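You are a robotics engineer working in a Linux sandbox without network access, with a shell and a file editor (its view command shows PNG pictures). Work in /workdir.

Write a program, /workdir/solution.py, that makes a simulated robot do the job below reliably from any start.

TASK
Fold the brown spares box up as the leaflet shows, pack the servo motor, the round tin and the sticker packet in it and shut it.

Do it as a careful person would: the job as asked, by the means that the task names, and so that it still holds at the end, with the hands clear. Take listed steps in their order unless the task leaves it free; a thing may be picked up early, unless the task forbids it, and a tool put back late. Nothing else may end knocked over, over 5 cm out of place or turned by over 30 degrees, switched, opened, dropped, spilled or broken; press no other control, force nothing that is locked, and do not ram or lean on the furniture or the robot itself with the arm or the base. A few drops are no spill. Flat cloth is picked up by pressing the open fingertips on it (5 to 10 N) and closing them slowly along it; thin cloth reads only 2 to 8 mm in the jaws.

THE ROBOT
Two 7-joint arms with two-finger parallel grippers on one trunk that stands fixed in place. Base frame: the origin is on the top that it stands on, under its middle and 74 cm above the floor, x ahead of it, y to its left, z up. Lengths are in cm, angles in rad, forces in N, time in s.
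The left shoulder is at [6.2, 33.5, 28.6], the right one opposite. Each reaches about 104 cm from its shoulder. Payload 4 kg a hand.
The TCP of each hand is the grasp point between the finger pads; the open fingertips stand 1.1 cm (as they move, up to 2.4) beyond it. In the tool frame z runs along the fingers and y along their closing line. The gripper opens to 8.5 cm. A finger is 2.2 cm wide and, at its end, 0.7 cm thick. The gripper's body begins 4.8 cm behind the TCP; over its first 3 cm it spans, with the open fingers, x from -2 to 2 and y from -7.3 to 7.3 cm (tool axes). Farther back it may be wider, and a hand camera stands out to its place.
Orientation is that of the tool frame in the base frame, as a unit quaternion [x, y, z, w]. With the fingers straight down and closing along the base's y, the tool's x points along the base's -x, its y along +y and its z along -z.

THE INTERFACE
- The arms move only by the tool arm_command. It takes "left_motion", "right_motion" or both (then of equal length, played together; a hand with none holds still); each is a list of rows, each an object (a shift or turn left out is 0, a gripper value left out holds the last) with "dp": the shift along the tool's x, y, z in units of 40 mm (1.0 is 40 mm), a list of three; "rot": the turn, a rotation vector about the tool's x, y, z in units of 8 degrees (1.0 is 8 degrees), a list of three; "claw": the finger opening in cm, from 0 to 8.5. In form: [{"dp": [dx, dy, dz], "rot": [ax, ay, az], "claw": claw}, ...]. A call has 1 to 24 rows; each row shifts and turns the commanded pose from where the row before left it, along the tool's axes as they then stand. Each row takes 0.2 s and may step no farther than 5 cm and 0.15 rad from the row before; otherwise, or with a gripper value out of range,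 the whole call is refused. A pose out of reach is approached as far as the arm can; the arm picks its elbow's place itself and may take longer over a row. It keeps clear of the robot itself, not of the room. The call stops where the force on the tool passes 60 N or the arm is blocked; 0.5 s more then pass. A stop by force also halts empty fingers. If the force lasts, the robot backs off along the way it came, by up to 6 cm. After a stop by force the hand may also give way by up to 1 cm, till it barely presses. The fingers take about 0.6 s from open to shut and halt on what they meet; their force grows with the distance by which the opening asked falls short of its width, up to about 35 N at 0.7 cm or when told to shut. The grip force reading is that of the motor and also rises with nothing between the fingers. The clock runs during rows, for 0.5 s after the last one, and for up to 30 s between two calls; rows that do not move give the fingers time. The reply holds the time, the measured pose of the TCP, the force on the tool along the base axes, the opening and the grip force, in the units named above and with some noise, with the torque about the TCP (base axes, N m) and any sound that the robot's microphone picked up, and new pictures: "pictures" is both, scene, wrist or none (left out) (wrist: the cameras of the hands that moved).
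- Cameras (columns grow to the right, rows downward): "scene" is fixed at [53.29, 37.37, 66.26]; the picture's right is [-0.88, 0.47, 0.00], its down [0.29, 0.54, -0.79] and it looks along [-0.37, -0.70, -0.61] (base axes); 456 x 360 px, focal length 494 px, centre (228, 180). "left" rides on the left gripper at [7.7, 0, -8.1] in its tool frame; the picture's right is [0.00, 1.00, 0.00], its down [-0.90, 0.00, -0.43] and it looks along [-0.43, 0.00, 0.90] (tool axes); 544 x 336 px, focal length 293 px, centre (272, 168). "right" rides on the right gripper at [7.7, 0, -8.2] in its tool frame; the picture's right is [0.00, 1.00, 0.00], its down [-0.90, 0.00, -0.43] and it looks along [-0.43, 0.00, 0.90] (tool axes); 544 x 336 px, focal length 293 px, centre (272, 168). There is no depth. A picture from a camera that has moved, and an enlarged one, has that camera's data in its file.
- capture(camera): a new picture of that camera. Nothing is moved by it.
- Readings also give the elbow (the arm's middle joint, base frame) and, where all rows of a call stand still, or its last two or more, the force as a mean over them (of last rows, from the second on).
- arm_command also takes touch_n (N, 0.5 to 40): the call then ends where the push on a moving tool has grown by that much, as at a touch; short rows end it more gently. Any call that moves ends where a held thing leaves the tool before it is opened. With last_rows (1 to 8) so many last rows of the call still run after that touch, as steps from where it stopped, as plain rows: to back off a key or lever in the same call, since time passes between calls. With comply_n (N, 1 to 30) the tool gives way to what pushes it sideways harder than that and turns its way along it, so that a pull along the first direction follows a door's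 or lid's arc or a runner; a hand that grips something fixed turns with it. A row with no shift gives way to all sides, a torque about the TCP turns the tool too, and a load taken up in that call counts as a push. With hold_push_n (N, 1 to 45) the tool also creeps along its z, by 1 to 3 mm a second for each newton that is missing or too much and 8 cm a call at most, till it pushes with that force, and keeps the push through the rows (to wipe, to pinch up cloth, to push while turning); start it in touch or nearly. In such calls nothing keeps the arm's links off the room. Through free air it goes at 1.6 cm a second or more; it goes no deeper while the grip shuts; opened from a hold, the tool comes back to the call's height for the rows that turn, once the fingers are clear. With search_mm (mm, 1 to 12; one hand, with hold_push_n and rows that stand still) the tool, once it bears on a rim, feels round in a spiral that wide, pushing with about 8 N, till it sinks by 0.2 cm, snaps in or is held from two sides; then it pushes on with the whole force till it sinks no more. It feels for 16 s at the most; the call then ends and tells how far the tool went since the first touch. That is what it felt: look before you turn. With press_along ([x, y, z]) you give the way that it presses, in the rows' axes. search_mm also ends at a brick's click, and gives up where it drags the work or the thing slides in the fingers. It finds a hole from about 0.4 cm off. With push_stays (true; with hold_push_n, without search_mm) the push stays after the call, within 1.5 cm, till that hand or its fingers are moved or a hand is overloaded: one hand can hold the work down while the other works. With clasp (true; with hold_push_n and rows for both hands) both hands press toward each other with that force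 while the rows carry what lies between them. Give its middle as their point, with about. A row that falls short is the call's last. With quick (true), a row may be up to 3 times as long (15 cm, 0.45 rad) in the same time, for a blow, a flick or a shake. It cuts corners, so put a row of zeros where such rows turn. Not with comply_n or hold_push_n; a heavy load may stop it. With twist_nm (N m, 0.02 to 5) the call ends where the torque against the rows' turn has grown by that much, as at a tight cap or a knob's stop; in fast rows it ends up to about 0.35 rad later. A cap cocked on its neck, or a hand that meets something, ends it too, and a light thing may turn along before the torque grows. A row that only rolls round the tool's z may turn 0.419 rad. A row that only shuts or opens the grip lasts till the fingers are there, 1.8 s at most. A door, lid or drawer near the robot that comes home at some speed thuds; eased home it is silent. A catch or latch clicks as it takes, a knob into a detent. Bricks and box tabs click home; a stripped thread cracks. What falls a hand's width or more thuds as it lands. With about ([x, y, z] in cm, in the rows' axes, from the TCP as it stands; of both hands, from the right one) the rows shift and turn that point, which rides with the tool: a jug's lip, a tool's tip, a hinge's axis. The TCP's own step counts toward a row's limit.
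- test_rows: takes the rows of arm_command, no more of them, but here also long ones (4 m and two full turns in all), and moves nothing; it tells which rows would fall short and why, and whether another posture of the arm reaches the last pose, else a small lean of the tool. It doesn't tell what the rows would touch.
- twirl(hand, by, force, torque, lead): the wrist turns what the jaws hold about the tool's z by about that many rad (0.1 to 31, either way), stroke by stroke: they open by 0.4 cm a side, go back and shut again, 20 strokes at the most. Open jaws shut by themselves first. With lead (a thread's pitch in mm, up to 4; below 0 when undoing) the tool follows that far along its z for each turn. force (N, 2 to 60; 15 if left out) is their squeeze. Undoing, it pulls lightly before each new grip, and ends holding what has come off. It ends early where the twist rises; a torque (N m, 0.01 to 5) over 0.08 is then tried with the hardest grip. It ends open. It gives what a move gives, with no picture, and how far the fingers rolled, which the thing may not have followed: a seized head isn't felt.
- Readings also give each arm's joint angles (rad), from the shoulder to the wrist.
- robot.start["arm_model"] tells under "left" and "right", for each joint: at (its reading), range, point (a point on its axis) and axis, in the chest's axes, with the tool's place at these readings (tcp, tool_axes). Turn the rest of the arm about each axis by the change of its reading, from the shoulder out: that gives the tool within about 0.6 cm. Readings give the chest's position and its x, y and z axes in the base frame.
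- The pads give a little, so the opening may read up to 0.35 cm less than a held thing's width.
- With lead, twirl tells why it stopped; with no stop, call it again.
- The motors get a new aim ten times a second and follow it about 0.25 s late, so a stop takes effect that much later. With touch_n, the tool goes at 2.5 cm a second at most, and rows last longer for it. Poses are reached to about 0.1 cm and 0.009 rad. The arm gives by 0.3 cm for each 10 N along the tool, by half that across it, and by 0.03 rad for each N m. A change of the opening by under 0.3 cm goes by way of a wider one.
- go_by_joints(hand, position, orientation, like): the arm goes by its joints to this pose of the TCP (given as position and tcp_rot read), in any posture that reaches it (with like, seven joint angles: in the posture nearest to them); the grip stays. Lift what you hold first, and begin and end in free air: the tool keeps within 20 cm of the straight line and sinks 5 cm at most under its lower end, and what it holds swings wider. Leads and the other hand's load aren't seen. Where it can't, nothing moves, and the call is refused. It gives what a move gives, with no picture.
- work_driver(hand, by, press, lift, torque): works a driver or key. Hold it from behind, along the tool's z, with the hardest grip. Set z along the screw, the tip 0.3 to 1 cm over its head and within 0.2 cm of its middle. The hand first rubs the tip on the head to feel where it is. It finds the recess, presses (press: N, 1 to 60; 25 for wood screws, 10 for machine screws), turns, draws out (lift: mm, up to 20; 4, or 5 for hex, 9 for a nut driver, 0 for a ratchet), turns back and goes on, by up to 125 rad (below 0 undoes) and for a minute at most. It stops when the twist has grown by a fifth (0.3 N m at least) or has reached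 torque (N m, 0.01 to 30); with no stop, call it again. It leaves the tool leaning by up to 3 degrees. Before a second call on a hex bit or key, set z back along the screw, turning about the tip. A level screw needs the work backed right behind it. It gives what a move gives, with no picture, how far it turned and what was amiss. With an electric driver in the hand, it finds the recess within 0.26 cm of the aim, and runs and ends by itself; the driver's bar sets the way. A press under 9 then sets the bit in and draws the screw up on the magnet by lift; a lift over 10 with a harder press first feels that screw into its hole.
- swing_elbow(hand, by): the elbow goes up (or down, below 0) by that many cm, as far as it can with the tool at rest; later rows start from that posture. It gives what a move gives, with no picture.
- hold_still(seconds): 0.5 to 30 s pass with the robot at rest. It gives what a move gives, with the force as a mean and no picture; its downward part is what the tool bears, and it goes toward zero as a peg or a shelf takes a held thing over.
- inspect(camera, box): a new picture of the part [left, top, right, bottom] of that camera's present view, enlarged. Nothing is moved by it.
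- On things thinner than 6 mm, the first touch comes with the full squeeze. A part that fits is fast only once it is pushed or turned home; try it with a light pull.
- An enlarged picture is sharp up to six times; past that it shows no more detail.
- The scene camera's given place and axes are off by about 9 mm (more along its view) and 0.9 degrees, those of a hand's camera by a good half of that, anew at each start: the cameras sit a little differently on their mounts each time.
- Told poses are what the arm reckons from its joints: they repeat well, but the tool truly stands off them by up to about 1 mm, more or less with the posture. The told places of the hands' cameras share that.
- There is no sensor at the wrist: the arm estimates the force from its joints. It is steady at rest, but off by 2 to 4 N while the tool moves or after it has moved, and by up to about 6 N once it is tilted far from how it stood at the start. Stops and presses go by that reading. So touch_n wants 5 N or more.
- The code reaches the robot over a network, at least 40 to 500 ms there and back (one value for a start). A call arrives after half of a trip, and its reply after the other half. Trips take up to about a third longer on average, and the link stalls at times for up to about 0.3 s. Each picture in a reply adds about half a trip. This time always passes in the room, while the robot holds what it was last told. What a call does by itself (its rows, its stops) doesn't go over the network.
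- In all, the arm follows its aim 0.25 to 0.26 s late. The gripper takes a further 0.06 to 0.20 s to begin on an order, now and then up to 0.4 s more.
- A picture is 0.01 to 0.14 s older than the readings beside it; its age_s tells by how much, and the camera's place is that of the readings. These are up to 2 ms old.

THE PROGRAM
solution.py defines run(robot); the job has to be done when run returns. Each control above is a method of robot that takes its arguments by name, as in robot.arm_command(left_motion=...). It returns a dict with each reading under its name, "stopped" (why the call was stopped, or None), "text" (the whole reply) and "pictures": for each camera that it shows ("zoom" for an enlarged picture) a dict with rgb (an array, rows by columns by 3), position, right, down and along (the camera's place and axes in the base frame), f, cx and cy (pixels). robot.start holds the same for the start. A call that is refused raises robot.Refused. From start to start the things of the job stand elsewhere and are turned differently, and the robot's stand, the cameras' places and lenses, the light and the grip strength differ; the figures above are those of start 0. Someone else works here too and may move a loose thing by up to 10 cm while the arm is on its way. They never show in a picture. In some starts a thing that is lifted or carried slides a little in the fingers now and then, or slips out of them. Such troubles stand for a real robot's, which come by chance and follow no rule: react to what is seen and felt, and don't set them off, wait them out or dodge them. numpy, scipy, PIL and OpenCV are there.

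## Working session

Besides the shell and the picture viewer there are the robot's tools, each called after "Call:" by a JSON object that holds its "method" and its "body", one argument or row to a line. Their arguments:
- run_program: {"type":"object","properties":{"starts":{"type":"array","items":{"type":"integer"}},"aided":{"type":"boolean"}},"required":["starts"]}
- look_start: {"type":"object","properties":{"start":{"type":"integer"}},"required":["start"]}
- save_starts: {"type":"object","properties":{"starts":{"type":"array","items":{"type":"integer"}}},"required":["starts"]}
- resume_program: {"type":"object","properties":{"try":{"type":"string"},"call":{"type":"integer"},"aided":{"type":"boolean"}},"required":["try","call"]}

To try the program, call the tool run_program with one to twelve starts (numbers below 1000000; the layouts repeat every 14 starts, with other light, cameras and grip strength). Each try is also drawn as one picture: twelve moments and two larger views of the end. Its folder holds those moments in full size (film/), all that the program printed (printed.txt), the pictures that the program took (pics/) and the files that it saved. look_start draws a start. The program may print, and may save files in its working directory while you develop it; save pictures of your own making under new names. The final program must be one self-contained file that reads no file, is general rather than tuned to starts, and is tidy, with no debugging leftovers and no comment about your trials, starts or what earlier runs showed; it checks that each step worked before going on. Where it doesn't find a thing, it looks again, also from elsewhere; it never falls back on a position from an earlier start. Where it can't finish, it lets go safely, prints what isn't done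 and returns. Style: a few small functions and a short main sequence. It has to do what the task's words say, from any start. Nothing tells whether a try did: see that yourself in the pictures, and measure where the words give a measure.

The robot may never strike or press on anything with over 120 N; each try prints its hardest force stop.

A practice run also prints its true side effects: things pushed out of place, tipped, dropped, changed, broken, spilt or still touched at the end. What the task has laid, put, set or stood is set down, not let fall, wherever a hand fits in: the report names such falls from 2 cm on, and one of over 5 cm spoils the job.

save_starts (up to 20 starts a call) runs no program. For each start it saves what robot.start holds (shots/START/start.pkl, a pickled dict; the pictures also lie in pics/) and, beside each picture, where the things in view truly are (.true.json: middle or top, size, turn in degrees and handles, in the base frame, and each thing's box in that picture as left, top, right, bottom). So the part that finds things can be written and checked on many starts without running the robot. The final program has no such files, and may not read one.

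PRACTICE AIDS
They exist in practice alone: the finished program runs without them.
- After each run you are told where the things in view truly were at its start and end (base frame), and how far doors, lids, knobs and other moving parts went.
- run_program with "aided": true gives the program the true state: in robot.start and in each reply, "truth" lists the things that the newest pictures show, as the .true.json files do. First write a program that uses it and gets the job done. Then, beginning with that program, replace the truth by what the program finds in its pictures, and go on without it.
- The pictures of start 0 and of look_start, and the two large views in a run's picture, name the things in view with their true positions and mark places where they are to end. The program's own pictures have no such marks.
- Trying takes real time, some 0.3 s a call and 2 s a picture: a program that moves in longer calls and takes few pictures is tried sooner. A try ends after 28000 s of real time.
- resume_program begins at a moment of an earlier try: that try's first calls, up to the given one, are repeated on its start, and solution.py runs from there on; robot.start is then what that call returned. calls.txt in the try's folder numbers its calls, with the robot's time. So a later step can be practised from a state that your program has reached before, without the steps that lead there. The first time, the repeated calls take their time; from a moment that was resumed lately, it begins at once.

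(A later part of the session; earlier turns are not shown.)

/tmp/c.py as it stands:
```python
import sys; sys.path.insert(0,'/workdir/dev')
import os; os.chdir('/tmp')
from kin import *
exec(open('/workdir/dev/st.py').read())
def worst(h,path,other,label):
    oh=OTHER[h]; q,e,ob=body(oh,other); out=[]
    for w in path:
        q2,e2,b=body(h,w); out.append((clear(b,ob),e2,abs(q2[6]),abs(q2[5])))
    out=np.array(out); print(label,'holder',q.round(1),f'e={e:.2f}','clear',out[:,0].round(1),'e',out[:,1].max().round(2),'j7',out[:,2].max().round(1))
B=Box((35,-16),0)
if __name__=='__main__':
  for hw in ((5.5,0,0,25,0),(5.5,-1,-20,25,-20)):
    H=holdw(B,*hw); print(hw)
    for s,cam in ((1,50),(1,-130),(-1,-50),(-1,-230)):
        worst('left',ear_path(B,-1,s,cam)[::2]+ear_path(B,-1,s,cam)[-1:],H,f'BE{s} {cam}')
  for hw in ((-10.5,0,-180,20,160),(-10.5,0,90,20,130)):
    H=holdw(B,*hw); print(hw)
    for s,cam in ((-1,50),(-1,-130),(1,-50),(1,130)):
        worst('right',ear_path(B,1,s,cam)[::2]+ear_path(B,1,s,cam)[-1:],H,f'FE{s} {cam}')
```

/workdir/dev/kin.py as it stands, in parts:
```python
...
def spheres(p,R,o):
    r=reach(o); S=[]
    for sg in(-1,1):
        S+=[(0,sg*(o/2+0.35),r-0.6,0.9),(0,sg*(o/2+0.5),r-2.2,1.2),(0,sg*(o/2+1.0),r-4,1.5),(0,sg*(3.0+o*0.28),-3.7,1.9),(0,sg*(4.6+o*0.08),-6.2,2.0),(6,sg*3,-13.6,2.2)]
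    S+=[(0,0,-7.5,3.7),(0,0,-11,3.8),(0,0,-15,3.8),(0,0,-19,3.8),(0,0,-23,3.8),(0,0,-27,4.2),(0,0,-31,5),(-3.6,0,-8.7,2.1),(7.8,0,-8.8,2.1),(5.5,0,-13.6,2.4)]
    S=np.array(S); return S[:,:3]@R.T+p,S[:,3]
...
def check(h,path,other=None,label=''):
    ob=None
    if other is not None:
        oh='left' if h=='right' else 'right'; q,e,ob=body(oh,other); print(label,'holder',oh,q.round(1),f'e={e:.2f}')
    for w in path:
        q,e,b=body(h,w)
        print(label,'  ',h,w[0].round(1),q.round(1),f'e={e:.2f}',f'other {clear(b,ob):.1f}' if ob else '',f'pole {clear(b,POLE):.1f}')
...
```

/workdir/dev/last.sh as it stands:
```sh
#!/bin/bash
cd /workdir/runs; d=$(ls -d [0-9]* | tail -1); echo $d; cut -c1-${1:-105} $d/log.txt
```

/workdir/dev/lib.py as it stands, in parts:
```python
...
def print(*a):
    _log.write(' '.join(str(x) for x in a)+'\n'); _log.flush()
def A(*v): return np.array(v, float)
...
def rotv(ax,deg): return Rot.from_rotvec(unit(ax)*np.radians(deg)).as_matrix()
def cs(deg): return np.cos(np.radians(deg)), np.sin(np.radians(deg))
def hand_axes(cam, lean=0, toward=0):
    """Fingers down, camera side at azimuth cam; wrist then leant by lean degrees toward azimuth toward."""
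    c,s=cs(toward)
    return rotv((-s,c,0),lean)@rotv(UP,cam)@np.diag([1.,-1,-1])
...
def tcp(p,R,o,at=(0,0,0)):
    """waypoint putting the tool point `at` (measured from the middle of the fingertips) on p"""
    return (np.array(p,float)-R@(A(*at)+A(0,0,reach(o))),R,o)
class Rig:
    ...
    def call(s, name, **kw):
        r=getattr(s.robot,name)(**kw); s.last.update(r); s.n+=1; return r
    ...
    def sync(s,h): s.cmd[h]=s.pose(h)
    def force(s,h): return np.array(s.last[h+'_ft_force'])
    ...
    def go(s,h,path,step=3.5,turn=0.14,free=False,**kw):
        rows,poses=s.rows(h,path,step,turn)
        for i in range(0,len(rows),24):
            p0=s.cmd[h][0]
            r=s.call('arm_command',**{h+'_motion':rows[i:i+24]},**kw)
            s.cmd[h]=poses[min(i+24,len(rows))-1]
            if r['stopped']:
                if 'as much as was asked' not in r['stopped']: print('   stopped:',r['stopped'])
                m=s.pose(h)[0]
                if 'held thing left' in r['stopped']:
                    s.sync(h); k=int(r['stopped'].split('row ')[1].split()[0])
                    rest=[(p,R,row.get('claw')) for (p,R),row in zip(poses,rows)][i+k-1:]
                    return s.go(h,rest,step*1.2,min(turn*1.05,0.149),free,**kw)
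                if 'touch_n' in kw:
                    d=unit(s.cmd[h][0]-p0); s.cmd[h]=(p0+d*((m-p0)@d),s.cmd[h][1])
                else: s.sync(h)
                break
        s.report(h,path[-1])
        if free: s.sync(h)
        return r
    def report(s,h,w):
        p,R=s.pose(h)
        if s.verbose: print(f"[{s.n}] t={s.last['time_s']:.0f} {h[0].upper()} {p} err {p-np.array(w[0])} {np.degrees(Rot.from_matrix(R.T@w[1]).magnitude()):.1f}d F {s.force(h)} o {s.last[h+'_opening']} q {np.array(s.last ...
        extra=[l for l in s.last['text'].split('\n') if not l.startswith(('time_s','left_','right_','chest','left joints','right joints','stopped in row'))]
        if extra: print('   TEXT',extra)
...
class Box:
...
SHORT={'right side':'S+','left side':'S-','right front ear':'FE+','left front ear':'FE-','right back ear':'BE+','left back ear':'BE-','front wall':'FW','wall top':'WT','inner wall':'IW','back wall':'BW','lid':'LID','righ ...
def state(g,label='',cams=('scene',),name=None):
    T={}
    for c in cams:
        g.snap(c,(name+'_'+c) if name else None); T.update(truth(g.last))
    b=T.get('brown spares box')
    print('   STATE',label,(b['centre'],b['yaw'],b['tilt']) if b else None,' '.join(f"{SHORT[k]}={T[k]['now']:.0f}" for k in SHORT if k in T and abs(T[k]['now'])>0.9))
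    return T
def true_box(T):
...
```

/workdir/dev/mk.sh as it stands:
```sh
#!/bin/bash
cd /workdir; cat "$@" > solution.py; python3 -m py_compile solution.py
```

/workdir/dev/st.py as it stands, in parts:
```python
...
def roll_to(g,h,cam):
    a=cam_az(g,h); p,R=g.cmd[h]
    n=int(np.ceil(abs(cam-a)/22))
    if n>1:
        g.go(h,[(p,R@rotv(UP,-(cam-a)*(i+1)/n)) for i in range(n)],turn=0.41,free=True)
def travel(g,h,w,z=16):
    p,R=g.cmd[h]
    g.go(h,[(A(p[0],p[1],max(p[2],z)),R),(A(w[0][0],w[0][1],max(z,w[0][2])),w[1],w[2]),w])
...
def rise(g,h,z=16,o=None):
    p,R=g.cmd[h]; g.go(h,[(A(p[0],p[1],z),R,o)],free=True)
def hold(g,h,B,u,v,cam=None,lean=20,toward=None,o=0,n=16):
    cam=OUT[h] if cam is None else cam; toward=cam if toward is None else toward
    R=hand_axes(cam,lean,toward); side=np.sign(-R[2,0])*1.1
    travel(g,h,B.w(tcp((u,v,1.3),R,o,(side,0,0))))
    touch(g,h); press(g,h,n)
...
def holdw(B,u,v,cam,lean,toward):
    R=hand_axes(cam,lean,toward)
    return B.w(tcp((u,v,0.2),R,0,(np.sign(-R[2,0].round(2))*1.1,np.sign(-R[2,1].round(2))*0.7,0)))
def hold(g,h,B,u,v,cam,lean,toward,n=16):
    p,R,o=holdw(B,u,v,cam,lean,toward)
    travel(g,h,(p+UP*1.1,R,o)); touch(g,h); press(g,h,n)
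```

```bash
cd /workdir; tail -3 runs/013_start1/calls.txt; cat >> dev/st.py <<'E'
def steps(g,h,path,dbg,cams=None,**kw):
    if not dbg: return g.go(h,path,**kw)
    for w in path:
        g.go(h,[w],**kw); state(g,'',cams or (h,))
def front_wall(g,h,B,dbg=False):
    def at(u,z,lean): return B.w(tcp((u,0,z),hand_axes(0,lean,0),0,(-1.1,0,0)))
    def jaw(u,z,o,lean=0): return B.w(tcp((u+o/2,0,z),hand_axes(-90,lean,0),o))
    travel(g,h,at(20.5,-2,45),z=12)
    steps(g,h,[at(*p) for p in ((17.2,-1.9,45),(16.9,0.5,45),(16.2,3,45),(14.8,5,45),(12.8,6.5,40),(10.5,7.5,30),(8,8,20),(6,8.3,15),(4.3,7.6,10),(3.4,6.6,5),(3,5.9,0))],dbg,step=1.0)
    steps(g,h,[jaw(4.1,5.9,0)],dbg)
    g.go(h,[jaw(3.9,6,o) for o in (1,2,3,4,5,6,6.5)])
    steps(g,h,[jaw(*p) for p in ((3.8,5.5,6.5),(3.8,4.4,6.5),(3.8,3.2,6.5),(3.8,3.2,5),(3.8,3.2,3.8),(4.6,2.3,3),(5.6,1.8,2),(6.3,1.8,1.3),(7.2,1.8,0))],dbg,step=0.6)
    g.call('hold_still',seconds=2); g.report(h,g.cmd[h]); state(g,'held',(h,))
    g.go(h,[jaw(5.2,1.8,4)]*4); state(g,'open',(h,))
    rise(g,h,20)
E
cat > dev/e9.py <<'E'
def run(robot):
    g=Rig(robot); B=Box((35.35,-16.2),0.7); g.verbose=False
    travel(g,'right',(A(48,-20,22),hand_axes(0),0))
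    hold(g,'left',B,-4.5,0,-180,12,180)
    g.verbose=True
    front_wall(g,'right',B,True)
    state(g,'',('scene','right'),'b')
E
dev/mk.sh dev/lib.py dev/st.py dev/e9.py
```

```text
116 260.3 s arm_command
117 260.4 s capture
118 260.6 s capture
```

Call:
{"method": "resume_program", "body": {
  "try": "013_start1",
  "call": 116,
  "aided": true
}}

```text
start 1: the program ran to its end; ended at 310 s after 55 calls; force stops 0; side effects: spares is still touched; picture: runs/014_start1/film.png
truly, at the start (base frame, cm): brown spares box middle [25.2, -27.7, 0.1], turned 110.0 degrees; servo motor middle [40.3, -48.0, 1.0], turned -19.0 degrees; brown spares box inside top [25.1, -27.7, 0.2], turned 110.0 degrees; round tin middle [30.9, -51.2, 1.0], turned -116.0 degrees; sticker packet middle [19.1, -51.6, 0.9], turned -176.0 degrees; brown spares box right front ear middle [31.1, -14.2, 0.1], turned to -0.0 degrees (shut 90.0, open 0.0); brown spares box inner wall middle [40.1, -22.3, 0.1], turned to -0.0 degrees (shut 90.0, open 0.0); brown spares box wall top middle [37.5, -23.3, 0.1], turned to -0.0 degrees (shut 90.0, open 0.0); brown spares box front wall middle [34.7, -24.3, 0.1], turned to -0.0 degrees (shut 90.0, open 0.0); brown spares box right side middle [21.6, -17.6, 0.1], turned to -0.0 degrees (shut 90.0, open 0.0); red t-shirt middle [22.5, 19.8, 2.6], its own corners (two of the hem, then the upper outer ends) [[28.0, 22.1, 0.6], [25.4, 17.4, 0.2], [21.6, 23.1, 0.1], [22.6, 5.2, 0.7]], the middle of its top edge [18.5, 16.0, 0.2], 20% lying open; brown spares box left front ear middle [38.4, -34.3, 0.1], turned to -0.0 degrees (shut 90.0, open 0.0); brown spares box left side middle [28.9, -37.8, 0.1], turned to -0.0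 degrees (shut 90.0, open 0.0); brown spares box right back ear middle [12.1, -21.0, 0.1], turned to 0.0 degrees (shut 90.0, open 0.0); brown spares box left back ear middle [19.4, -41.2, 0.1], turned to 0.0 degrees (shut 90.0, open 0.0); brown spares box back wall middle [15.7, -31.1, 0.1], turned to -0.0 degrees (shut 90.0, open 0.0)
truly, at the end (base frame, cm): brown spares box middle [35.5, -16.4, 0.1], turned 91.0 degrees; servo motor middle [40.3, -48.0, 1.0], turned -19.0 degrees; brown spares box inside top [35.3, -16.4, 0.2], turned 91.0 degrees; round tin middle [30.9, -51.2, 1.0], turned -116.0 degrees; sticker packet middle [19.1, -51.6, 0.9], turned -176.0 degrees; brown spares box right back ear middle [28.4, -10.5, 3.3], turned to 93.9 degrees (shut 90.0, open 0.0); brown spares box back wall middle [25.3, -16.5, 0.1], turned to 0.1 degrees (shut 90.0, open 0.0); brown spares box left back ear middle [28.4, -22.3, 3.2], turned to 91.7 degrees (shut 90.0, open 0.0); brown spares box right side middle [35.4, -7.7, 2.7], turned to 77.2 degrees (shut 90.0, open 0.0); brown spares box left side middle [35.6, -25.0, 2.7], turned to 78.0 degrees (shut 90.0, open 0.0); brown spares box right front ear middle [42.3, -10.4, 3.3], turned to 96.8 degrees (shut 90.0, open 0.0); brown spares box left front ear middle [42.5, -22.1, 3.3], turned to 94.5 degrees (shut 90.0, open 0.0); brown spares box front wall middle [45.6, -16.2, 0.1], turned to 0.0 degrees (shut 90.0, open 0.0); brown spares box lid middle [15.6, -16.6, 0.1], turned to -0.1 degrees (shut 90.0, open 0.0); brown spares box wall top middle [48.5, -16.2, 0.1], turned to -0.0 degrees (shut 90.0, open 0.0); brown spares box left lid wing middle [15.3, -26.4, 0.1], turned to 0.1 degrees (shut 90.0, open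 0.0)
truly, parts that move: brown spares box right front ear turns from 90 (shut) to 0 (open) degrees: -0 at the start, -0.6 to 161.6 on the way, 96.8 at the end; brown spares box inner wall turns from 90 (shut) to 0 (open) degrees: -0 at the start, -0 to -0 on the way, -0 at the end; brown spares box wall top turns from 90 (shut) to 0 (open) degrees: -0 at the start, -0 to -0 on the way, -0 at the end; brown spares box front wall turns from 90 (shut) to 0 (open) degrees: -0 at the start, -0 to 0.1 on the way, 0 at the end; brown spares box right side turns from 90 (shut) to 0 (open) degrees: -0 at the start, -0 to 89.2 on the way, 77.2 at the end; brown spares box left front ear turns from 90 (shut) to 0 (open) degrees: -0 at the start, -0.7 to 160.3 on the way, 94.5 at the end; brown spares box left side turns from 90 (shut) to 0 (open) degrees: -0 at the start, -0 to 81.8 on the way, 78 at the end; brown spares box right back ear turns from 90 (shut) to 0 (open) degrees: 0 at the start, -0.6 to 159.2 on the way, 93.9 at the end
```

```bash
cd /workdir; dev/last.sh 400 | sed -e 's/ q \[.*//' -e 's/err \[[^]]*\] [0-9.]*d//' -e 's/BE+=.. BE-=..//' | tr -s ' '
```

```text
014_start1
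[5] t=271 R [ 56.31 -16.79 14. ] F [0.6 0. 1.9] o 0.0
 TEXT ['right hand out of reach, approached as far as the arm can: row 6 (row 6: joint 6 at its end (1 is at the shoulder); short by 0.5 cm and 0.017 rad)']
[6] t=272 R [ 52.97 -16.83 13.52] F [0.8 1.1 1.4] o 0.0
 STATE ([35.4, -16.3, 0.1], 91.0, 0) S+=77 S-=78 FE+=97 FE-=94 
[8] t=274 R [ 52.28 -16.75 15.89] F [ 0.8 0.7 -0.4] o 0.0
 STATE ([35.4, -16.3, 0.1], 91.0, 0) S+=77 S-=78 FE+=97 FE-=94 
[10] t=275 R [ 51.22 -16.78 18.2 ] F [1.5 0.7 0.4] o 0.0
 STATE ([35.4, -16.3, 0.1], 91.0, 0) S+=77 S-=78 FE+=97 FE-=94 
[12] t=276 R [ 49.53 -16.79 19.97] F [1.1 1.5 0.6] o 0.0
 STATE ([35.4, -16.3, 0.1], 91.0, 0) S+=77 S-=78 FE+=97 FE-=94 
[14] t=278 R [ 47.2 -16.85 21.32] F [1.3 1.1 0.8] o 0.0
 STATE ([35.4, -16.3, 0.1], 91.0, 0) S+=77 S-=78 FE+=97 FE-=94 
[16] t=280 R [ 44.48 -16.83 22.23] F [ 0.9 1.4 -0.9] o 0.0
 STATE ([35.4, -16.3, 0.1], 91.0, 0) S+=77 S-=78 FE+=97 FE-=94 
[18] t=281 R [ 41.59 -16.87 22.72] F [ 1.5 0.3 -0.8] o 0.0
 STATE ([35.4, -16.3, 0.1], 91.0, 0) S+=77 S-=78 FE+=97 FE-=94 
[20] t=282 R [ 39.39 -16.88 22.73] F [1.8 1. 0.6] o 0.0
 STATE ([35.4, -16.3, 0.1], 91.0, 0) S+=77 S-=78 FE+=97 FE-=94 
[22] t=284 R [ 37.57 -16.94 21.89] F [ 2.5 -0.4 -0.7] o 0.0
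 STATE ([35.4, -16.3, 0.1], 91.0, 0) S+=77 S-=78 FE+=97 FE-=94 
[24] t=285 R [ 36.97 -16.95 21.17] F [1.6 0.6 0.7] o 0.0
 TEXT ['right hand out of reach, approached as far as the arm can: row 2 (row 2: the arm would meet the other arm; short by 0.4 cm and 0.035 rad)']
 STATE ([35.4, -16.3, 0.1], 91.0, 0) S+=77 S-=78 FE+=97 FE-=94 
[26] t=286 R [ 36.99 -16.94 21.19] F [1.7 0.4 0.1] o 0.0
 TEXT ['right hand out of reach, approached as far as the arm can: row 1 (row 1: the arm would meet the other arm; short by 0.9 cm and 0.087 rad)']
 STATE ([35.5, -16.3, 0.1], 91.0, 0) S+=77 S-=78 FE+=97 FE-=94 
[28] t=289 R [ 36.93 -16.9 21.22] F [ 0.3 0.3 -1. ] o 0.0
 STATE ([35.5, -16.4, 0.1], 91.0, 0) S+=77 S-=78 FE+=97 FE-=94 
[30] t=292 R [ 40.02 -16.87 20.81] F [-0.6 0.5 0.8] o 6.56
[31] t=292 R [ 39.96 -16.82 20.35] F [ 1.4 -0.2 0.3] o 6.56
 STATE ([35.5, -16.4, 0.1], 91.0, 0) S+=77 S-=78 FE+=97 FE-=94 
[33] t=294 R [ 39.93 -16.86 19.17] F [1.1 1. 0.7] o 6.56
 STATE ([35.5, -16.4, 0.1], 91.0, 0) S+=77 S-=78 FE+=97 FE-=94 
[35] t=295 R [ 40.09 -16.89 17.99] F [0.7 0.6 0.9] o 6.56
 STATE ([35.5, -16.4, 0.1], 91.0, 0) S+=77 S-=78 FE+=97 FE-=94 
[37] t=296 R [ 39.25 -16.87 18.37] F [ 1.8 -0.5 -0.3] o 5.06
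 STATE ([35.5, -16.4, 0.1], 91.0, 0) S+=77 S-=78 FE+=97 FE-=94 
[39] t=298 R [ 38.65 -16.88 18.51] F [ 2.3 0.8 -0.9] o 3.84
 STATE ([35.5, -16.4, 0.1], 91.0, 0) S+=77 S-=78 FE+=97 FE-=94 
[41] t=299 R [ 39.12 -16.89 17.68] F [ 0.9 0.8 -0.5] o 3.04
 STATE ([35.5, -16.4, 0.1], 91.0, 0) S+=77 S-=78 FE+=97 FE-=94 
[43] t=300 R [ 39.57 -16.92 17.28] F [ 1. 0.9 -0.9] o 2.05
 STATE ([35.5, -16.4, 0.1], 91.0, 0) S+=77 S-=78 FE+=97 FE-=94 
[45] t=302 R [ 39.95 -16.88 17.3 ] F [ 1.3 0. -0.9] o 1.34
 STATE ([35.5, -16.4, 0.1], 91.0, 0) S+=77 S-=78 FE+=97 FE-=94 
[47] t=303 R [ 40.19 -16.93 17.24] F [ 0.5 1. -1.2] o 0.0
 STATE ([35.5, -16.4, 0.1], 91.0, 0) S+=77 S-=78 FE+=97 FE-=94 
[49] t=306 R [ 40.19 -16.92 17.24] F [ 0.6 0.9 -1.4] o 0.0
 STATE held ([35.5, -16.4, 0.1], 91.0, 0) S+=77 S-=78 FE+=97 FE-=94 
[51] t=308 R [ 40.18 -16.93 17.12] F [ 1.2 0.5 -0.9] o 4.0
 STATE open ([35.5, -16.4, 0.1], 91.0, 0) S+=77 S-=78 FE+=97 FE-=94 
[53] t=310 R [ 39.5 -16.88 33.12] F [ 1.8 0.5 -1. ] o 4.0
 STATE ([35.5, -16.4, 0.1], 91.0, 0) S+=77 S-=78 FE+=97 FE-=94 
```

```bash
cd /workdir; grep -n "^\[26\]\|^\[5\]" runs/014_start1/log.txt; python3 - <<'E'
s=open('dev/lib.py').read()
s=s.replace("""            if r['stopped']:
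""","""            if 'out of reach' in r['text']:
                print('   SHORT',[l for l in r['text'].split('\\n') if 'out of reach' in l]); s.sync(h); break
            if r['stopped']:
""")
s=s.replace("""        if s.verbose: print(f"[{s.n}] t={s.last['time_s']:.0f} {h[0].upper()} {p} err {p-np.array(w[0])} {np.degrees(Rot.from_matrix(R.T@w[1]).magnitude()):.1f}d F {s.force(h)} o {s.last[h+'_opening']} q {np.array(s.last[h+'_joint angles']).round(1)}")""",
"""        e=p-np.array(w[0]); f=lambda v,n=1:','.join(f'{x:.{n}f}' for x in v)
        if s.verbose: print(f"[{s.n}] {h[0].upper()} {f(p)}"+(f" e {f(e)}" if np.linalg.norm(e)>0.3 else '')+(f" F {f(s.force(h),0)}" if np.linalg.norm(s.force(h))>3 else '')+f" o {s.last[h+'_opening']:.1f}"+(f" q {f(s.last[h+'_joint angles'])}" if s.verbose>1 else ''))""")
s=s.replace("'right joints','stopped in row'))]","'right joints','stopped in row')) and 'out of reach' not in l]")
a=s.index("    print('   STATE'"); b=s.index("    return T",a)
s=s[:a]+"""    now={SHORT[k]:T[k]['now'] for k in SHORT if k in T}
    if b: now.update(x=b['centre'][0]*5,y=b['centre'][1]*5,z=b['centre'][2]*10,yaw=b['yaw'],tilt=b['tilt'])
    old=g.__dict__.setdefault('seen',{}); out=[]
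    for k,v in now.items():
        if abs(v-old.get(k,0))>0.9 or (label and abs(v)>0.9):
            old[k]=v; out.append(f"{k}={v/5:.1f}" if k in 'xy' else f"z={v/10:.1f}" if k=='z' else f"{k}={v:.0f}")
    print('    ',label,*out)
"""+s[b:]
open('dev/lib.py','w').write(s)
s=open('dev/st.py').read()
s=s[:s.index('def front_wall')]
s+='''
def front_paths(B):
    def at(u,v,z,lean,o=0): return B.w(tcp((u+o/2,v,z),hand_axes(-90,lean,-90),o))
    lift=[at(16.3,-11,-2.5,50),at(16.3,-6.8,-2.5,50)]+[at(7.46+8.8*c+1.2*sn,-6.8,8.8*sn-2.1+0.5*sn,50) for c,sn in map(cs,(15,30,45,60,75,90))]
    over=[at(6.3,-6.3,8.4,50),at(4.8,-5.5,7.9,45),at(4.1,-4.5,7,30),at(4,-3,6.3,15)]
    spread=[at(3.9,-3,6.3,15,o) for o in (1,2,3,4,5,6,6.5)]
    tuck=[at(u,-3,z,15,o) for u,z,o in ((3.8,5.6,6.5),(3.8,4.4,6.5),(3.8,3.2,6.5),(3.8,3.2,5),(3.8,3.2,3.8),(4.6,2.3,3),(5.6,1.8,2),(6.3,1.8,1.3),(7.2,1.8,0))]
    return lift,over,spread,tuck,at(5.2,-3,1.8,15,4)
def front_wall(g,h,B,dbg=False):
    lift,over,spread,tuck,off=front_paths(B)
    travel(g,h,lift[0],z=12)
    steps(g,h,lift[1:]+over,dbg,step=1.0)
    g.go(h,spread)
    steps(g,h,tuck,dbg,step=0.6)
    g.call('hold_still',seconds=2); g.report(h,g.cmd[h]); state(g,'held',(h,))
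    g.go(h,[off]*4); state(g,'open',(h,))
    rise(g,h,20)
'''
open('dev/st.py','w').write(s)
E
cat > /tmp/c2.py <<'E'
exec(open('/tmp/c.py').read().split("if __name__")[0])
worst('right',[(A(37,-17,21.2),hand_axes(0,5,0),0)],holdw(B,-4.5,0,-180,12,180),'failed')
l,o,s,t,off=front_paths(B)
for hw in ((-4.5,0,-180,12,180),(-4,2,-180,18,125),(-3,3,90,20,100)):
    worst('right',l[::3]+o+t[::4],holdw(B,*hw),str(hw))
check('right',[l[0],l[-1]])
E
python3 /tmp/c2.py
```

```text
1:[5] t=271 R [ 56.31 -16.79  14.  ] err [-1.98 -0.87 15.11] 8.9d F [0.6 0.  1.9] o 0.0 q [ 0.1  1.3 -0.6  0.5  0.3  2.1 -0.4]
24:[26] t=286 R [ 36.99 -16.94  21.19] err [-2.46 -0.79 12.93] 2.6d F [1.7 0.4 0.1] o 0.0 q [-0.1  0.3 -0.8  2.   0.3  1.  -0.8]
failed holder [1.2 0.8 0.  1.6 0.3 0.7 1.7] e=0.00 clear [2.5] e 0.0 j7 0.4
(-4.5, 0, -180, 12, 180) holder [1.2 0.8 0.  1.6 0.3 0.7 1.7] e=0.00 clear [13.8 13.2 10.9  7.3  5.4  3.9  1.6  2.4  1.9  3.2] e 0.0 j7 1.2
(-4, 2, -180, 18, 125) holder [1.1 0.7 0.  1.9 0.1 0.2 1.9] e=0.00 clear [19.6 16.1 12.4  9.1  7.2  5.1  3.1  3.8  3.   4.3] e 0.0 j7 1.2
(-3, 3, 90, 20, 100) holder [ 1.   0.7  0.   1.9 -0.8  0.2 -1.8] e=0.00 clear [20.3 15.9 12.2  9.5  8.1  6.7  4.   4.6  4.3  5.5] e 0.0 j7 1.2
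    right [ 51.3 -28.8  -1. ] [-0.4  1.1  0.   1.7 -0.9  1.1 -0.4] e=0.00  pole 23.3
    right [ 43.7 -24.6   8.7] [-0.4  0.8  0.   2.  -1.   1.  -0.4] e=0.00  pole 23.3
```

```bash
cd /workdir; cat > dev/e9.py <<'E'
def run(robot):
    g=Rig(robot); B=Box((35.35,-16.2),0.7); g.verbose=False
    travel(g,'right',(A(48,-28,22),hand_axes(-90),0))
    rise(g,'left',16); roll_to(g,'left',90)
    hold(g,'left',B,-3,3,90,20,100)
    g.verbose=True
    front_wall(g,'right',B,True)
    state(g,'end',('scene','right'),'b')
E
dev/mk.sh dev/lib.py dev/st.py dev/e9.py
```

```text
(no output)
```

Call:
{"method": "resume_program", "body": {
  "try": "013_start1",
  "call": 116,
  "aided": true
}}

```text
start 1: the program ran to its end; ended at 314 s after 55 calls; force stops 0; side effects: spares is still touched; spares inner is still touched; picture: runs/015_start1/film.png
truly, at the start (base frame, cm): brown spares box middle [25.2, -27.7, 0.1], turned 110.0 degrees; servo motor middle [40.3, -48.0, 1.0], turned -19.0 degrees; brown spares box inside top [25.1, -27.7, 0.2], turned 110.0 degrees; round tin middle [30.9, -51.2, 1.0], turned -116.0 degrees; sticker packet middle [19.1, -51.6, 0.9], turned -176.0 degrees; brown spares box right front ear middle [31.1, -14.2, 0.1], turned to -0.0 degrees (shut 90.0, open 0.0); brown spares box inner wall middle [40.1, -22.3, 0.1], turned to -0.0 degrees (shut 90.0, open 0.0); brown spares box wall top middle [37.5, -23.3, 0.1], turned to -0.0 degrees (shut 90.0, open 0.0); brown spares box front wall middle [34.7, -24.3, 0.1], turned to -0.0 degrees (shut 90.0, open 0.0); brown spares box right side middle [21.6, -17.6, 0.1], turned to -0.0 degrees (shut 90.0, open 0.0); red t-shirt middle [22.5, 19.8, 2.6], its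 own corners (two of the hem, then the upper outer ends) [[28.0, 22.1, 0.6], [25.4, 17.4, 0.2], [21.6, 23.1, 0.1], [22.6, 5.2, 0.7]], the middle of its top edge [18.5, 16.0, 0.2], 20% lying open; brown spares box left front ear middle [38.4, -34.3, 0.1], turned to -0.0 degrees (shut 90.0, open 0.0); brown spares box left side middle [28.9, -37.8, 0.1], turned to -0.0 degrees (shut 90.0, open 0.0); brown spares box right back ear middle [12.1, -21.0, 0.1], turned to 0.0 degrees (shut 90.0, open 0.0); brown spares box left back ear middle [19.4, -41.2, 0.1], turned to 0.0 degrees (shut 90.0, open 0.0); brown spares box back wall middle [15.7, -31.1, 0.1], turned to -0.0 degrees (shut 90.0, open 0.0)
truly, at the end (base frame, cm): brown spares box middle [35.0, -16.5, 0.1], turned 87.0 degrees; servo motor middle [40.3, -48.0, 1.0], turned -19.0 degrees; round tin middle [30.9, -51.2, 1.0], turned -116.0 degrees; sticker packet middle [19.1, -51.6, 0.9], turned -176.0 degrees; brown spares box wall top middle [37.2, -16.7, 1.9], turned to -1.8 degrees (shut 90.0, open 0.0); brown spares box inner wall middle [37.1, -16.6, 4.6], turned to -72.9 degrees (shut 90.0, open 0.0); brown spares box right back ear middle [27.9, -7.7, 3.9], turned to 81.6 degrees (shut 90.0, open 0.0); brown spares box right side middle [35.6, -6.4, 1.8], turned to 39.2 degrees (shut 90.0, open 0.0); brown spares box front wall middle [39.9, -16.8, 0.9], turned to 161.5 degrees (shut 90.0, open 0.0); brown spares box back wall middle [24.9, -15.9, 0.1], turned to 0.1 degrees (shut 90.0, open 0.0); brown spares box right front ear middle [39.9, -6.9, 2.1], turned to 171.3 degrees (shut 90.0, open 0.0); brown spares box left back ear middle [27.4, -24.4, 3.9], turned to 91.6 degrees (shut 90.0, open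 0.0); brown spares box left side middle [34.4, -26.7, 1.8], turned to 39.2 degrees (shut 90.0, open 0.0); brown spares box left front ear middle [38.7, -26.6, 2.1], turned to 171.3 degrees (shut 90.0, open 0.0); brown spares box lid middle [15.2, -15.4, 0.1], turned to -0.1 degrees (shut 90.0, open 0.0); brown spares box right lid wing middle [15.4, -5.5, 0.1], turned to 0.1 degrees (shut 90.0, open 0.0)
truly, parts that move: brown spares box right front ear turns from 90 (shut) to 0 (open) degrees: -0 at the start, -0 to 172 on the way, 171.3 at the end; brown spares box inner wall turns from 90 (shut) to 0 (open) degrees: -0 at the start, -107.2 to 6.4 on the way, -72.9 at the end; brown spares box wall top turns from 90 (shut) to 0 (open) degrees: -0 at the start, -11 to 7.5 on the way, -1.8 at the end; brown spares box front wall turns from 90 (shut) to 0 (open) degrees: -0 at the start, -0 to 166 on the way, 161.5 at the end; brown spares box right side turns from 90 (shut) to 0 (open) degrees: -0 at the start, -0 to 77.3 on the way, 39.2 at the end; brown spares box left front ear turns from 90 (shut) to 0 (open) degrees: -0 at the start, -0 to 172 on the way, 171.3 at the end; brown spares box left side turns from 90 (shut) to 0 (open) degrees: -0 at the start, -0 to 78 on the way, 39.2 at the end; brown spares box right back ear turns from 90 (shut) to 0 (open) degrees: 0 at the start, 0 to 94 on the way, 81.6 at the end
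```

```bash
cd /workdir; cat > dev/last.sh <<'E'
#!/bin/bash
cd /workdir/runs; d=$(ls -d [0-9]* | tail -1); echo $d; cut -c1-${1:-200} $d/log.txt | awk '/^     /{sub(/^ +/," | "); printf "%s",$0; next}{printf "\n%s",$0}END{print ""}'
E
dev/last.sh
```

```text
015_start1

[7] R 51.8,-28.7,-1.0 F 3,-1,-0 o 0.0
[8] R 51.7,-24.6,-1.0 o 0.0 | S+=77 S-=78 FE+=97 FE-=94 BE+=90 BE-=92 x=35.4 y=-16.3 z=0.1 yaw=91
[10] R 51.6,-24.6,1.8 F 2,-2,-3 o 0.0 | FW=14 WT=4 IW=3
[12] R 51.0,-24.6,4.0 F 2,-0,-3 o 0.0 | FW=30
[14] R 49.9,-24.7,6.0 F 4,-1,-1 o 0.0 | FW=45
[16] R 48.3,-24.6,7.4 F 3,-1,-2 o 0.0 | FW=60
[18] R 46.2,-24.6,8.4 F 4,-0,-2 o 0.0 | FW=75
[20] R 44.0,-24.7,8.7 F 3,-1,-2 o 0.0 | FW=91
[22] R 41.6,-24.2,9.9 F 3,-1,-1 o 0.0 | S+=74 S-=74 FE+=131 FE-=130 BE+=88 FW=102 WT=8 IW=6
[24] R 40.6,-23.6,9.7 e 0.4,-0.3,0.1 F 10,-4,3 o 0.0 | S+=71 S-=70 FE+=148 FE-=145 BE+=86 FW=114 WT=1 IW=-1 yaw=90
[26] R 40.1,-22.2,9.3 e 0.6,-0.4,0.2 F 12,-7,1 o 0.0 | S+=68 S-=67 FE-=153 FW=120 WT=-5 IW=-8 x=35.1 yaw=89
[28] R 40.0,-20.1,8.8 e 0.6,-0.4,0.3 F 10,-6,1 o 0.0 | S+=65 S-=64 BE+=84 FW=122 WT=-7 IW=-11 yaw=88
[30] R 42.5,-19.7,8.4 e -0.0,-0.1,0.4 F 2,-2,8 o 6.6
[31] R 42.7,-19.7,8.1 e 0.2,-0.1,0.8 F 5,-4,18 o 6.7 | S+=63 S-=63 FE+=156 FE-=156 BE+=82 FW=126 WT=-11 IW=-14 x=34.7 yaw=87
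[33] R 42.8,-19.7,7.4 e 0.3,-0.1,1.3 F 5,-1,29 o 6.7 | S+=55 S-=55 FE+=164 FE-=164 FW=141 WT=-8 IW=-45
[35] R 42.3,-19.6,5.2 e -0.1,-0.0,0.3 F 2,-2,8 o 6.6 | S+=44 S-=44 FE+=172 FE-=172 FW=161 WT=-7 IW=-69
[37] R 41.8,-19.6,5.3 F 5,0,0 o 5.0 | S+=42 S-=42 WT=-5 x=34.9 y=-16.5
[39] R 41.2,-19.6,5.5 F 6,-0,1 o 3.8 | 
[41] R 41.6,-19.8,5.1 e 0.2,-0.1,0.6 F 2,-2,12 o 2.9 | S+=38 S-=38 FW=164 WT=1 IW=-87
[43] R 42.2,-19.8,4.6 e 0.2,-0.1,0.5 F 5,-2,12 o 1.9 | S+=33 S-=33 FW=166 IW=-102
[45] R 42.4,-19.9,4.4 e 0.1,-0.2,0.3 F 4,-3,6 o 1.3 | S+=32 S-=32 WT=-2 IW=-106
[47] R 42.5,-19.7,4.2 o 0.0 | S+=36 S-=36 FW=164 WT=-8 IW=-107
[49] R 42.5,-19.7,4.2 o 0.0 | held S+=37 S-=37 FE-=172 BE+=82 BE-=92 FW=164 WT=-7 IW=-107 x=35.0 y=-16.5 z=0.1 yaw=87
[51] R 42.8,-19.6,4.6 e 0.2,0.1,0.6 F 7,2,11 o 4.0 | open S+=32 S-=32 FE+=172 FE-=172 BE+=82 BE-=92 FW=166 WT=7 IW=-105 x=35.0 y=-16.5 z=0.1 yaw=87
[53] R 42.6,-19.7,20.0 o 4.0 | end S+=39 S-=39 FE+=171 FE-=171 BE+=82 BE-=92 FW=162 WT=-2 IW=-73 x=35.0 y=-16.5 z=0.1 yaw=87
```

```bash
cd /workdir; python3 - <<'E'
s=open('dev/st.py').read()
s=s[:s.index('def front_paths')]
s+='''
def arm(a): c,s=cs(a); return A(c,0,s)
def inner_point(wall,curl,r,v):
    return A(7.46,v,0.1)+5.3*arm(wall)+0.49*arm(wall+curl/2)+r*arm(wall+curl)
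def front_paths(B):
    V=A(0,1,0)
    def fork(wall,curl,side,tilt,o,depth=2.3,gap=0.1):
        d=arm(wall+curl); c,s=cs(side); z=V*s-d*c; x=d*s+V*c
        R=rotv(d,-tilt)@np.column_stack([x,np.cross(z,x),z])
        low=-np.sign(R[:,1]@arm(wall+curl+90))
        return B.w(tcp(inner_point(wall,curl,3.4,-7.7),R,o,(0,low*(o/2-gap),-depth)))
    curl=[fork(0,0,85,36,4.5,-2,1.5),fork(0,0,85,36,4.5,2.3,1),fork(10,4,85,30,3.5),fork(22,8,78,22,2.5),fork(30,12,70,12,1.5),fork(30,25,60,0,0.7,2.6,0.35)]
    curl+=[fork(w,c,55,0,0.6,2.6,0.3) for w,c in((28,45),(26,65),(25,82),(25,100))]
    up=[fork(w,c,55,0,0.6,2.6,0.3) for w,c in((40,75),(60,55),(75,48),(88,45))]
    off=[fork(70,45,55,0,2.5,2.6,0.5),fork(52,45,55,0,3.5,2.6,1.2),fork(52,45,55,0,3.5,-4,1.7)]
    def jaw(u,z,o): return B.w(tcp((u+o/2,-2,z),hand_axes(-90,25,-90),o))
    over=[jaw(u,z,6.5) for u,z in ((13.5,8.4),(11.7,8.4),(10,8.7),(8.4,8.7),(7,8.4),(5.6,7.9),(4.6,7.2),(3.9,6.5),(3.6,5.6),(3.5,4.6),(3.8,3.5))]
    tuck=[jaw(*p) for p in ((3.9,3.4,5),(4,3.3,3.6),(4.6,2.6,3),(5.6,2.1,2),(6.3,2.1,1.3),(7.2,2.1,0))]
    return curl,up,off,over,tuck,jaw(5.2,2.1,4)
def front_wall(g,h,B,dbg=False):
    curl,up,off,over,tuck,free=front_paths(B)
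    travel(g,h,curl[0],z=12)
    steps(g,h,curl[1:],dbg,step=1.0,turn=0.1)
    g.call('hold_still',seconds=3)
    steps(g,h,up+off,dbg,step=1.0,turn=0.1)
    travel(g,h,over[0],z=15)
    steps(g,h,over[1:]+tuck,dbg,step=0.7)
    g.call('hold_still',seconds=2); g.report(h,g.cmd[h]); state(g,'held',(h,))
    g.go(h,[free]*4); state(g,'open',(h,))
    rise(g,h,20)
'''
open('dev/st.py','w').write(s)
E
cat > /tmp/c2.py <<'E'
exec(open('/tmp/c.py').read().split("if __name__")[0])
curl,up,off,over,tuck,free=front_paths(B)
check('right',curl[::2]+curl[-1:]+up[-1:]+over[::5]+tuck[1:2],holdw(B,-4.5,0.5,-180,14,150))
print(curl[0][1],curl[-1][1],over[0][1])
E
python3 /tmp/c2.py
```

```text
 holder left [1.2 0.8 0.  1.7 0.3 0.5 1.7] e=0.00
    right [ 52.  -26.6   3.1] [-0.4  1.1 -0.   1.6 -0.9  1.2  1. ] e=0.00 other 16.2 pole 23.3
    right [ 51.1 -22.9   3.3] [-0.4  1.1  0.   1.7 -1.1  1.2  1.5] e=0.00 other 16.0 pole 23.3
    right [ 49.6 -23.7   5.8] [-0.4  1.1  0.   1.6 -1.   1.4  1.9] e=0.00 other 15.1 pole 23.3
    right [ 48.4 -23.5   6.1] [-0.3  1.  -0.   1.7 -0.9  1.3  2.4] e=0.00 other 13.7 pole 23.3
    right [ 46.5 -23.5   5.9] [-0.3  0.9  0.2  2.1 -1.3  1.2 -2.9] e=0.00 other 10.5 pole 23.3
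    right [ 45.5 -23.5   5.5] [-0.5  1.   0.   2.2 -1.5  1.1 -2.4] e=0.00 other 8.5 pole 23.3
    right [ 40.2 -23.5   8.3] [-0.6  1.  -0.   2.4 -1.5  1.1 -2. ] e=0.00 other 5.9 pole 23.2
    right [ 51.8 -18.7  10. ] [ 0.   0.7  0.   1.8 -0.6  0.8 -1.1] e=0.00 other 11.3 pole 23.4
    right [ 43.8 -18.7   9.5] [ 0.   0.5  0.   2.1 -0.8  0.7 -1. ] e=0.00 other 4.4 pole 23.4
    right [ 42.  -18.7   5.1] [ 0.   0.6  0.   2.1 -0.9  0.6 -0.7] e=0.00 other 3.5 pole 23.4
    right [ 40.8 -19.    5.4] [ 0.   0.6  0.   2.2 -1.   0.5 -0.7] e=0.00 other 2.7 pole 23.4
[[ 1.    0.   -0.09]
 [ 0.07 -0.59  0.81]
 [-0.05 -0.81 -0.59]] [[-0.47  0.82  0.33]
 [ 0.57 -0.    0.82]
 [ 0.67  0.57 -0.47]] [[ 0.   -1.   -0.  ]
 [-0.91 -0.    0.42]
 [-0.42 -0.   -0.91]]
```

```bash
cd /workdir; python3 - <<'E'
s=open('dev/st.py').read()
s=s.replace("x=d*s+V*c","x=-d*s-V*c").replace("inner_point(wall,curl,3.4,-7.7)","inner_point(wall,curl,3.4 if side>65 else 4,-7.7)")
s=s.replace("fork(22,8,78,22,2.5),fork(30,12,70,12,1.5),fork(30,25,60,0,0.7,2.6,0.35)]","fork(22,8,72,26,3),fork(32,12,60,15,2),fork(32,25,48,0,0.7,2.6,0.35)]").replace(",55,0,",",45,0,")
open('dev/st.py','w').write(s)
E
cat >> /tmp/c2.py <<'E'
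for w in curl+up:
    c,r=spheres(*w); i=np.argmin(c[:,2]-r+100*(c[:,0]-r>47)); print((c[i]-A(0,0,r[i])).round(1),i,end='; ')
E
python3 /tmp/c2.py | grep -v '^ *\[\[\|^ \[' ; cat > dev/e9.py <<'E'
def run(robot):
    g=Rig(robot); B=Box((35.35,-16.2),0.7); g.verbose=False
    travel(g,'right',(A(50,-30,22),hand_axes(-50),0)); roll_to(g,'right',180)
    hold(g,'left',B,-4.5,0.5,-180,14,150)
    g.verbose=True
    front_wall(g,'right',B,True)
    state(g,'end',('scene','right'),'b')
E
dev/mk.sh dev/lib.py dev/st.py dev/e9.py
```

```text
 holder left [1.2 0.8 0.  1.7 0.3 0.5 1.7] e=0.00
    right [ 52.  -26.6   3.1] [-0.4  1.1  0.   1.6 -0.9  1.2 -2.1] e=0.00 other 16.2 pole 23.3
    right [ 51.1 -22.9   3.3] [-0.4  1.1 -0.   1.7  2.  -1.2  1.5] e=0.00 other 13.8 pole 23.3
    right [ 49.6 -23.5   6.7] [-0.3  1.1 -0.   1.6 -0.8  1.4 -1.4] e=0.00 other 14.8 pole 23.3
    right [ 48.6 -23.5   6.6] [-0.3  0.9  0.   1.6 -0.7  1.2 -0.9] e=0.00 other 13.8 pole 23.3
    right [ 46.3 -23.5   6.5] [-0.4  0.8 -0.   2.2 -1.3  0.9  0.1] e=0.00 other 9.7 pole 23.3
    right [ 45.2 -23.5   6. ] [-0.4  0.9 -0.   2.4 -1.7  1.   0.9] e=0.00 other 8.5 pole 23.3
    right [ 39.8 -23.5   8.7] [-0.8  0.9 -0.2  2.5  1.3 -0.9 -1.8] e=2.17 other 5.0 pole 23.2
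    right [ 51.8 -18.7  10. ] [ 0.   0.7  0.   1.8 -0.6  0.8 -1.1] e=0.00 other 11.3 pole 23.4
    right [ 43.8 -18.7   9.5] [ 0.   0.5  0.   2.1 -0.8  0.7 -1. ] e=0.00 other 4.4 pole 23.4
    right [ 42.  -18.7   5.1] [ 0.   0.6  0.   2.1 -0.9  0.6 -0.7] e=0.00 other 3.5 pole 23.4
    right [ 40.8 -19.    5.4] [ 0.   0.6  0.   2.2 -1.   0.5 -0.7] e=0.00 other 2.7 pole 23.4
[ 45.  -34.3   6.6] 20; [ 44.6 -30.5   4.5] 20; [ 43.2 -31.    4.1] 20; [ 43.7 -32.8   4.7] 20; [ 45.9 -34.7   5.1] 20; [ 48.1 -26.3   8.4] 9; [ 47.6 -22.3   4.7] 6; [ 46.8 -22.3   4.5] 6; [ 46.1 -22.3   4.2] 6; [ 45.4 -22.3   3.7] 6; [ 44.9 -22.3   5.2] 6; [ 43.4 -22.3   6.3] 6; [ 41.8 -22.3   6.6] 6; [ 40.2 -22.3   6.4] 6; 
```

```bash
cd /workdir; sed -i 's/((40,75),(60,55),(75,48),(88,45))/((40,75),(60,55),(78,42))/; s/fork(70,45,45,0,2.5,2.6,0.5),fork(52,45,45,0,3.5,2.6,1.2),fork(52,45,45,0,3.5,-4,1.7)/fork(60,45,45,0,2.5,2.6,1.2),fork(45,45,45,0,3.5,2.6,1.7),fork(45,45,45,0,3.5,-4,1.7)/; s/((13.5,8.4),(11.7,8.4)/((15,7.6),(12.5,8)/' dev/st.py; dev/mk.sh dev/lib.py dev/st.py dev/e9.py
```

```text
(no output)
```

Call:
{"method": "resume_program", "body": {
  "try": "013_start1",
  "call": 116,
  "aided": true
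}}

```text
start 1: the program ran to its end; ended at 331 s after 77 calls; force stops 0; side effects: spares right back ear is still touched; picture: runs/016_start1/film.png
truly, at the start (base frame, cm): brown spares box middle [25.2, -27.7, 0.1], turned 110.0 degrees; servo motor middle [40.3, -48.0, 1.0], turned -19.0 degrees; brown spares box inside top [25.1, -27.7, 0.2], turned 110.0 degrees; round tin middle [30.9, -51.2, 1.0], turned -116.0 degrees; sticker packet middle [19.1, -51.6, 0.9], turned -176.0 degrees; brown spares box right front ear middle [31.1, -14.2, 0.1], turned to -0.0 degrees (shut 90.0, open 0.0); brown spares box inner wall middle [40.1, -22.3, 0.1], turned to -0.0 degrees (shut 90.0, open 0.0); brown spares box wall top middle [37.5, -23.3, 0.1], turned to -0.0 degrees (shut 90.0, open 0.0); brown spares box front wall middle [34.7, -24.3, 0.1], turned to -0.0 degrees (shut 90.0, open 0.0); brown spares box right side middle [21.6, -17.6, 0.1], turned to -0.0 degrees (shut 90.0, open 0.0); red t-shirt middle [22.5, 19.8, 2.6], its own corners (two of the hem, then the upper outer ends) [[28.0, 22.1, 0.6], [25.4, 17.4, 0.2], [21.6, 23.1, 0.1], [22.6, 5.2, 0.7]], the middle of its top edge [18.5, 16.0, 0.2], 20% lying open; brown spares box left front ear middle [38.4, -34.3, 0.1], turned to -0.0 degrees (shut 90.0, open 0.0); brown spares box left side middle [28.9, -37.8, 0.1], turned to -0.0 degrees (shut 90.0, open 0.0); brown spares box right back ear middle [12.1, -21.0, 0.1], turned to 0.0 degrees (shut 90.0, open 0.0); brown spares box left back ear middle [19.4, -41.2, 0.1], turned to 0.0 degrees (shut 90.0, open 0.0); brown spares box back wall middle [15.7, -31.1, 0.1], turned to -0.0 degrees (shut 90.0, open 0.0)
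truly, at the end (base frame, cm): brown spares box middle [37.7, -19.7, 0.1], turned 82.0 degrees; servo motor middle [40.3, -48.0, 1.0], turned -19.0 degrees; brown spares box inside top [37.6, -19.6, 0.2], turned 82.0 degrees; brown spares box right back ear middle [29.9, -12.0, 3.2], turned to 57.0 degrees (shut 90.0, open 0.0); brown spares box back wall middle [27.7, -18.3, 0.1], turned to 0.0 degrees (shut 90.0, open 0.0); brown spares box left back ear middle [29.8, -24.5, 3.3], turned to 91.3 degrees (shut 90.0, open 0.0); brown spares box right side middle [38.9, -11.0, 2.7], turned to 75.1 degrees (shut 90.0, open 0.0); brown spares box left side middle [36.5, -28.2, 2.7], turned to 78.0 degrees (shut 90.0, open 0.0); brown spares box lid middle [18.0, -16.9, 0.1], turned to -0.0 degrees (shut 90.0, open 0.0); brown spares box right front ear middle [45.3, -14.7, 3.4], turned to 96.4 degrees (shut 90.0, open 0.0); brown spares box right lid wing middle [19.0, -7.1, 0.2], turned to 1.3 degrees (shut 90.0, open 0.0); brown spares box left front ear middle [43.8, -26.4, 3.3], turned to 94.2 degrees (shut 90.0, open 0.0); brown spares box front wall middle [47.7, -21.0, 0.4], turned to 7.3 degrees (shut 90.0, open 0.0); brown spares box left lid wing middle [16.3, -26.6, 0.1], turned to 0.1 degrees (shut 90.0, open 0.0); brown spares box wall top middle [50.5, -21.4, 0.8], turned to 0.8 degrees (shut 90.0, open 0.0); brown spares box inner wall middle [53.3, -21.8, 1.2], turned to 0.9 degrees (shut 90.0, open 0.0)
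truly, parts that move: brown spares box right front ear turns from 90 (shut) to 0 (open) degrees: -0 at the start, -0 to 96.8 on the way, 96.4 at the end; brown spares box inner wall turns from 90 (shut) to 0 (open) degrees: -0 at the start, -0 to 5.8 on the way, 0.9 at the end; brown spares box wall top turns from 90 (shut) to 0 (open) degrees: -0 at the start, -0 to 5.8 on the way, 0.8 at the end; brown spares box front wall turns from 90 (shut) to 0 (open) degrees: -0 at the start, -0 to 23.6 on the way, 7.3 at the end; brown spares box right side turns from 90 (shut) to 0 (open) degrees: -0 at the start, -0 to 77.2 on the way, 75.1 at the end; brown spares box left front ear turns from 90 (shut) to 0 (open) degrees: -0 at the start, -0 to 94.5 on the way, 94.2 at the end; brown spares box left side turns from 90 (shut) to 0 (open) degrees: -0 at the start, -0 to 78 on the way, 78 at the end; brown spares box right back ear turns from 90 (shut) to 0 (open) degrees: 0 at the start, 0 to 94 on the way, 57 at the end
```

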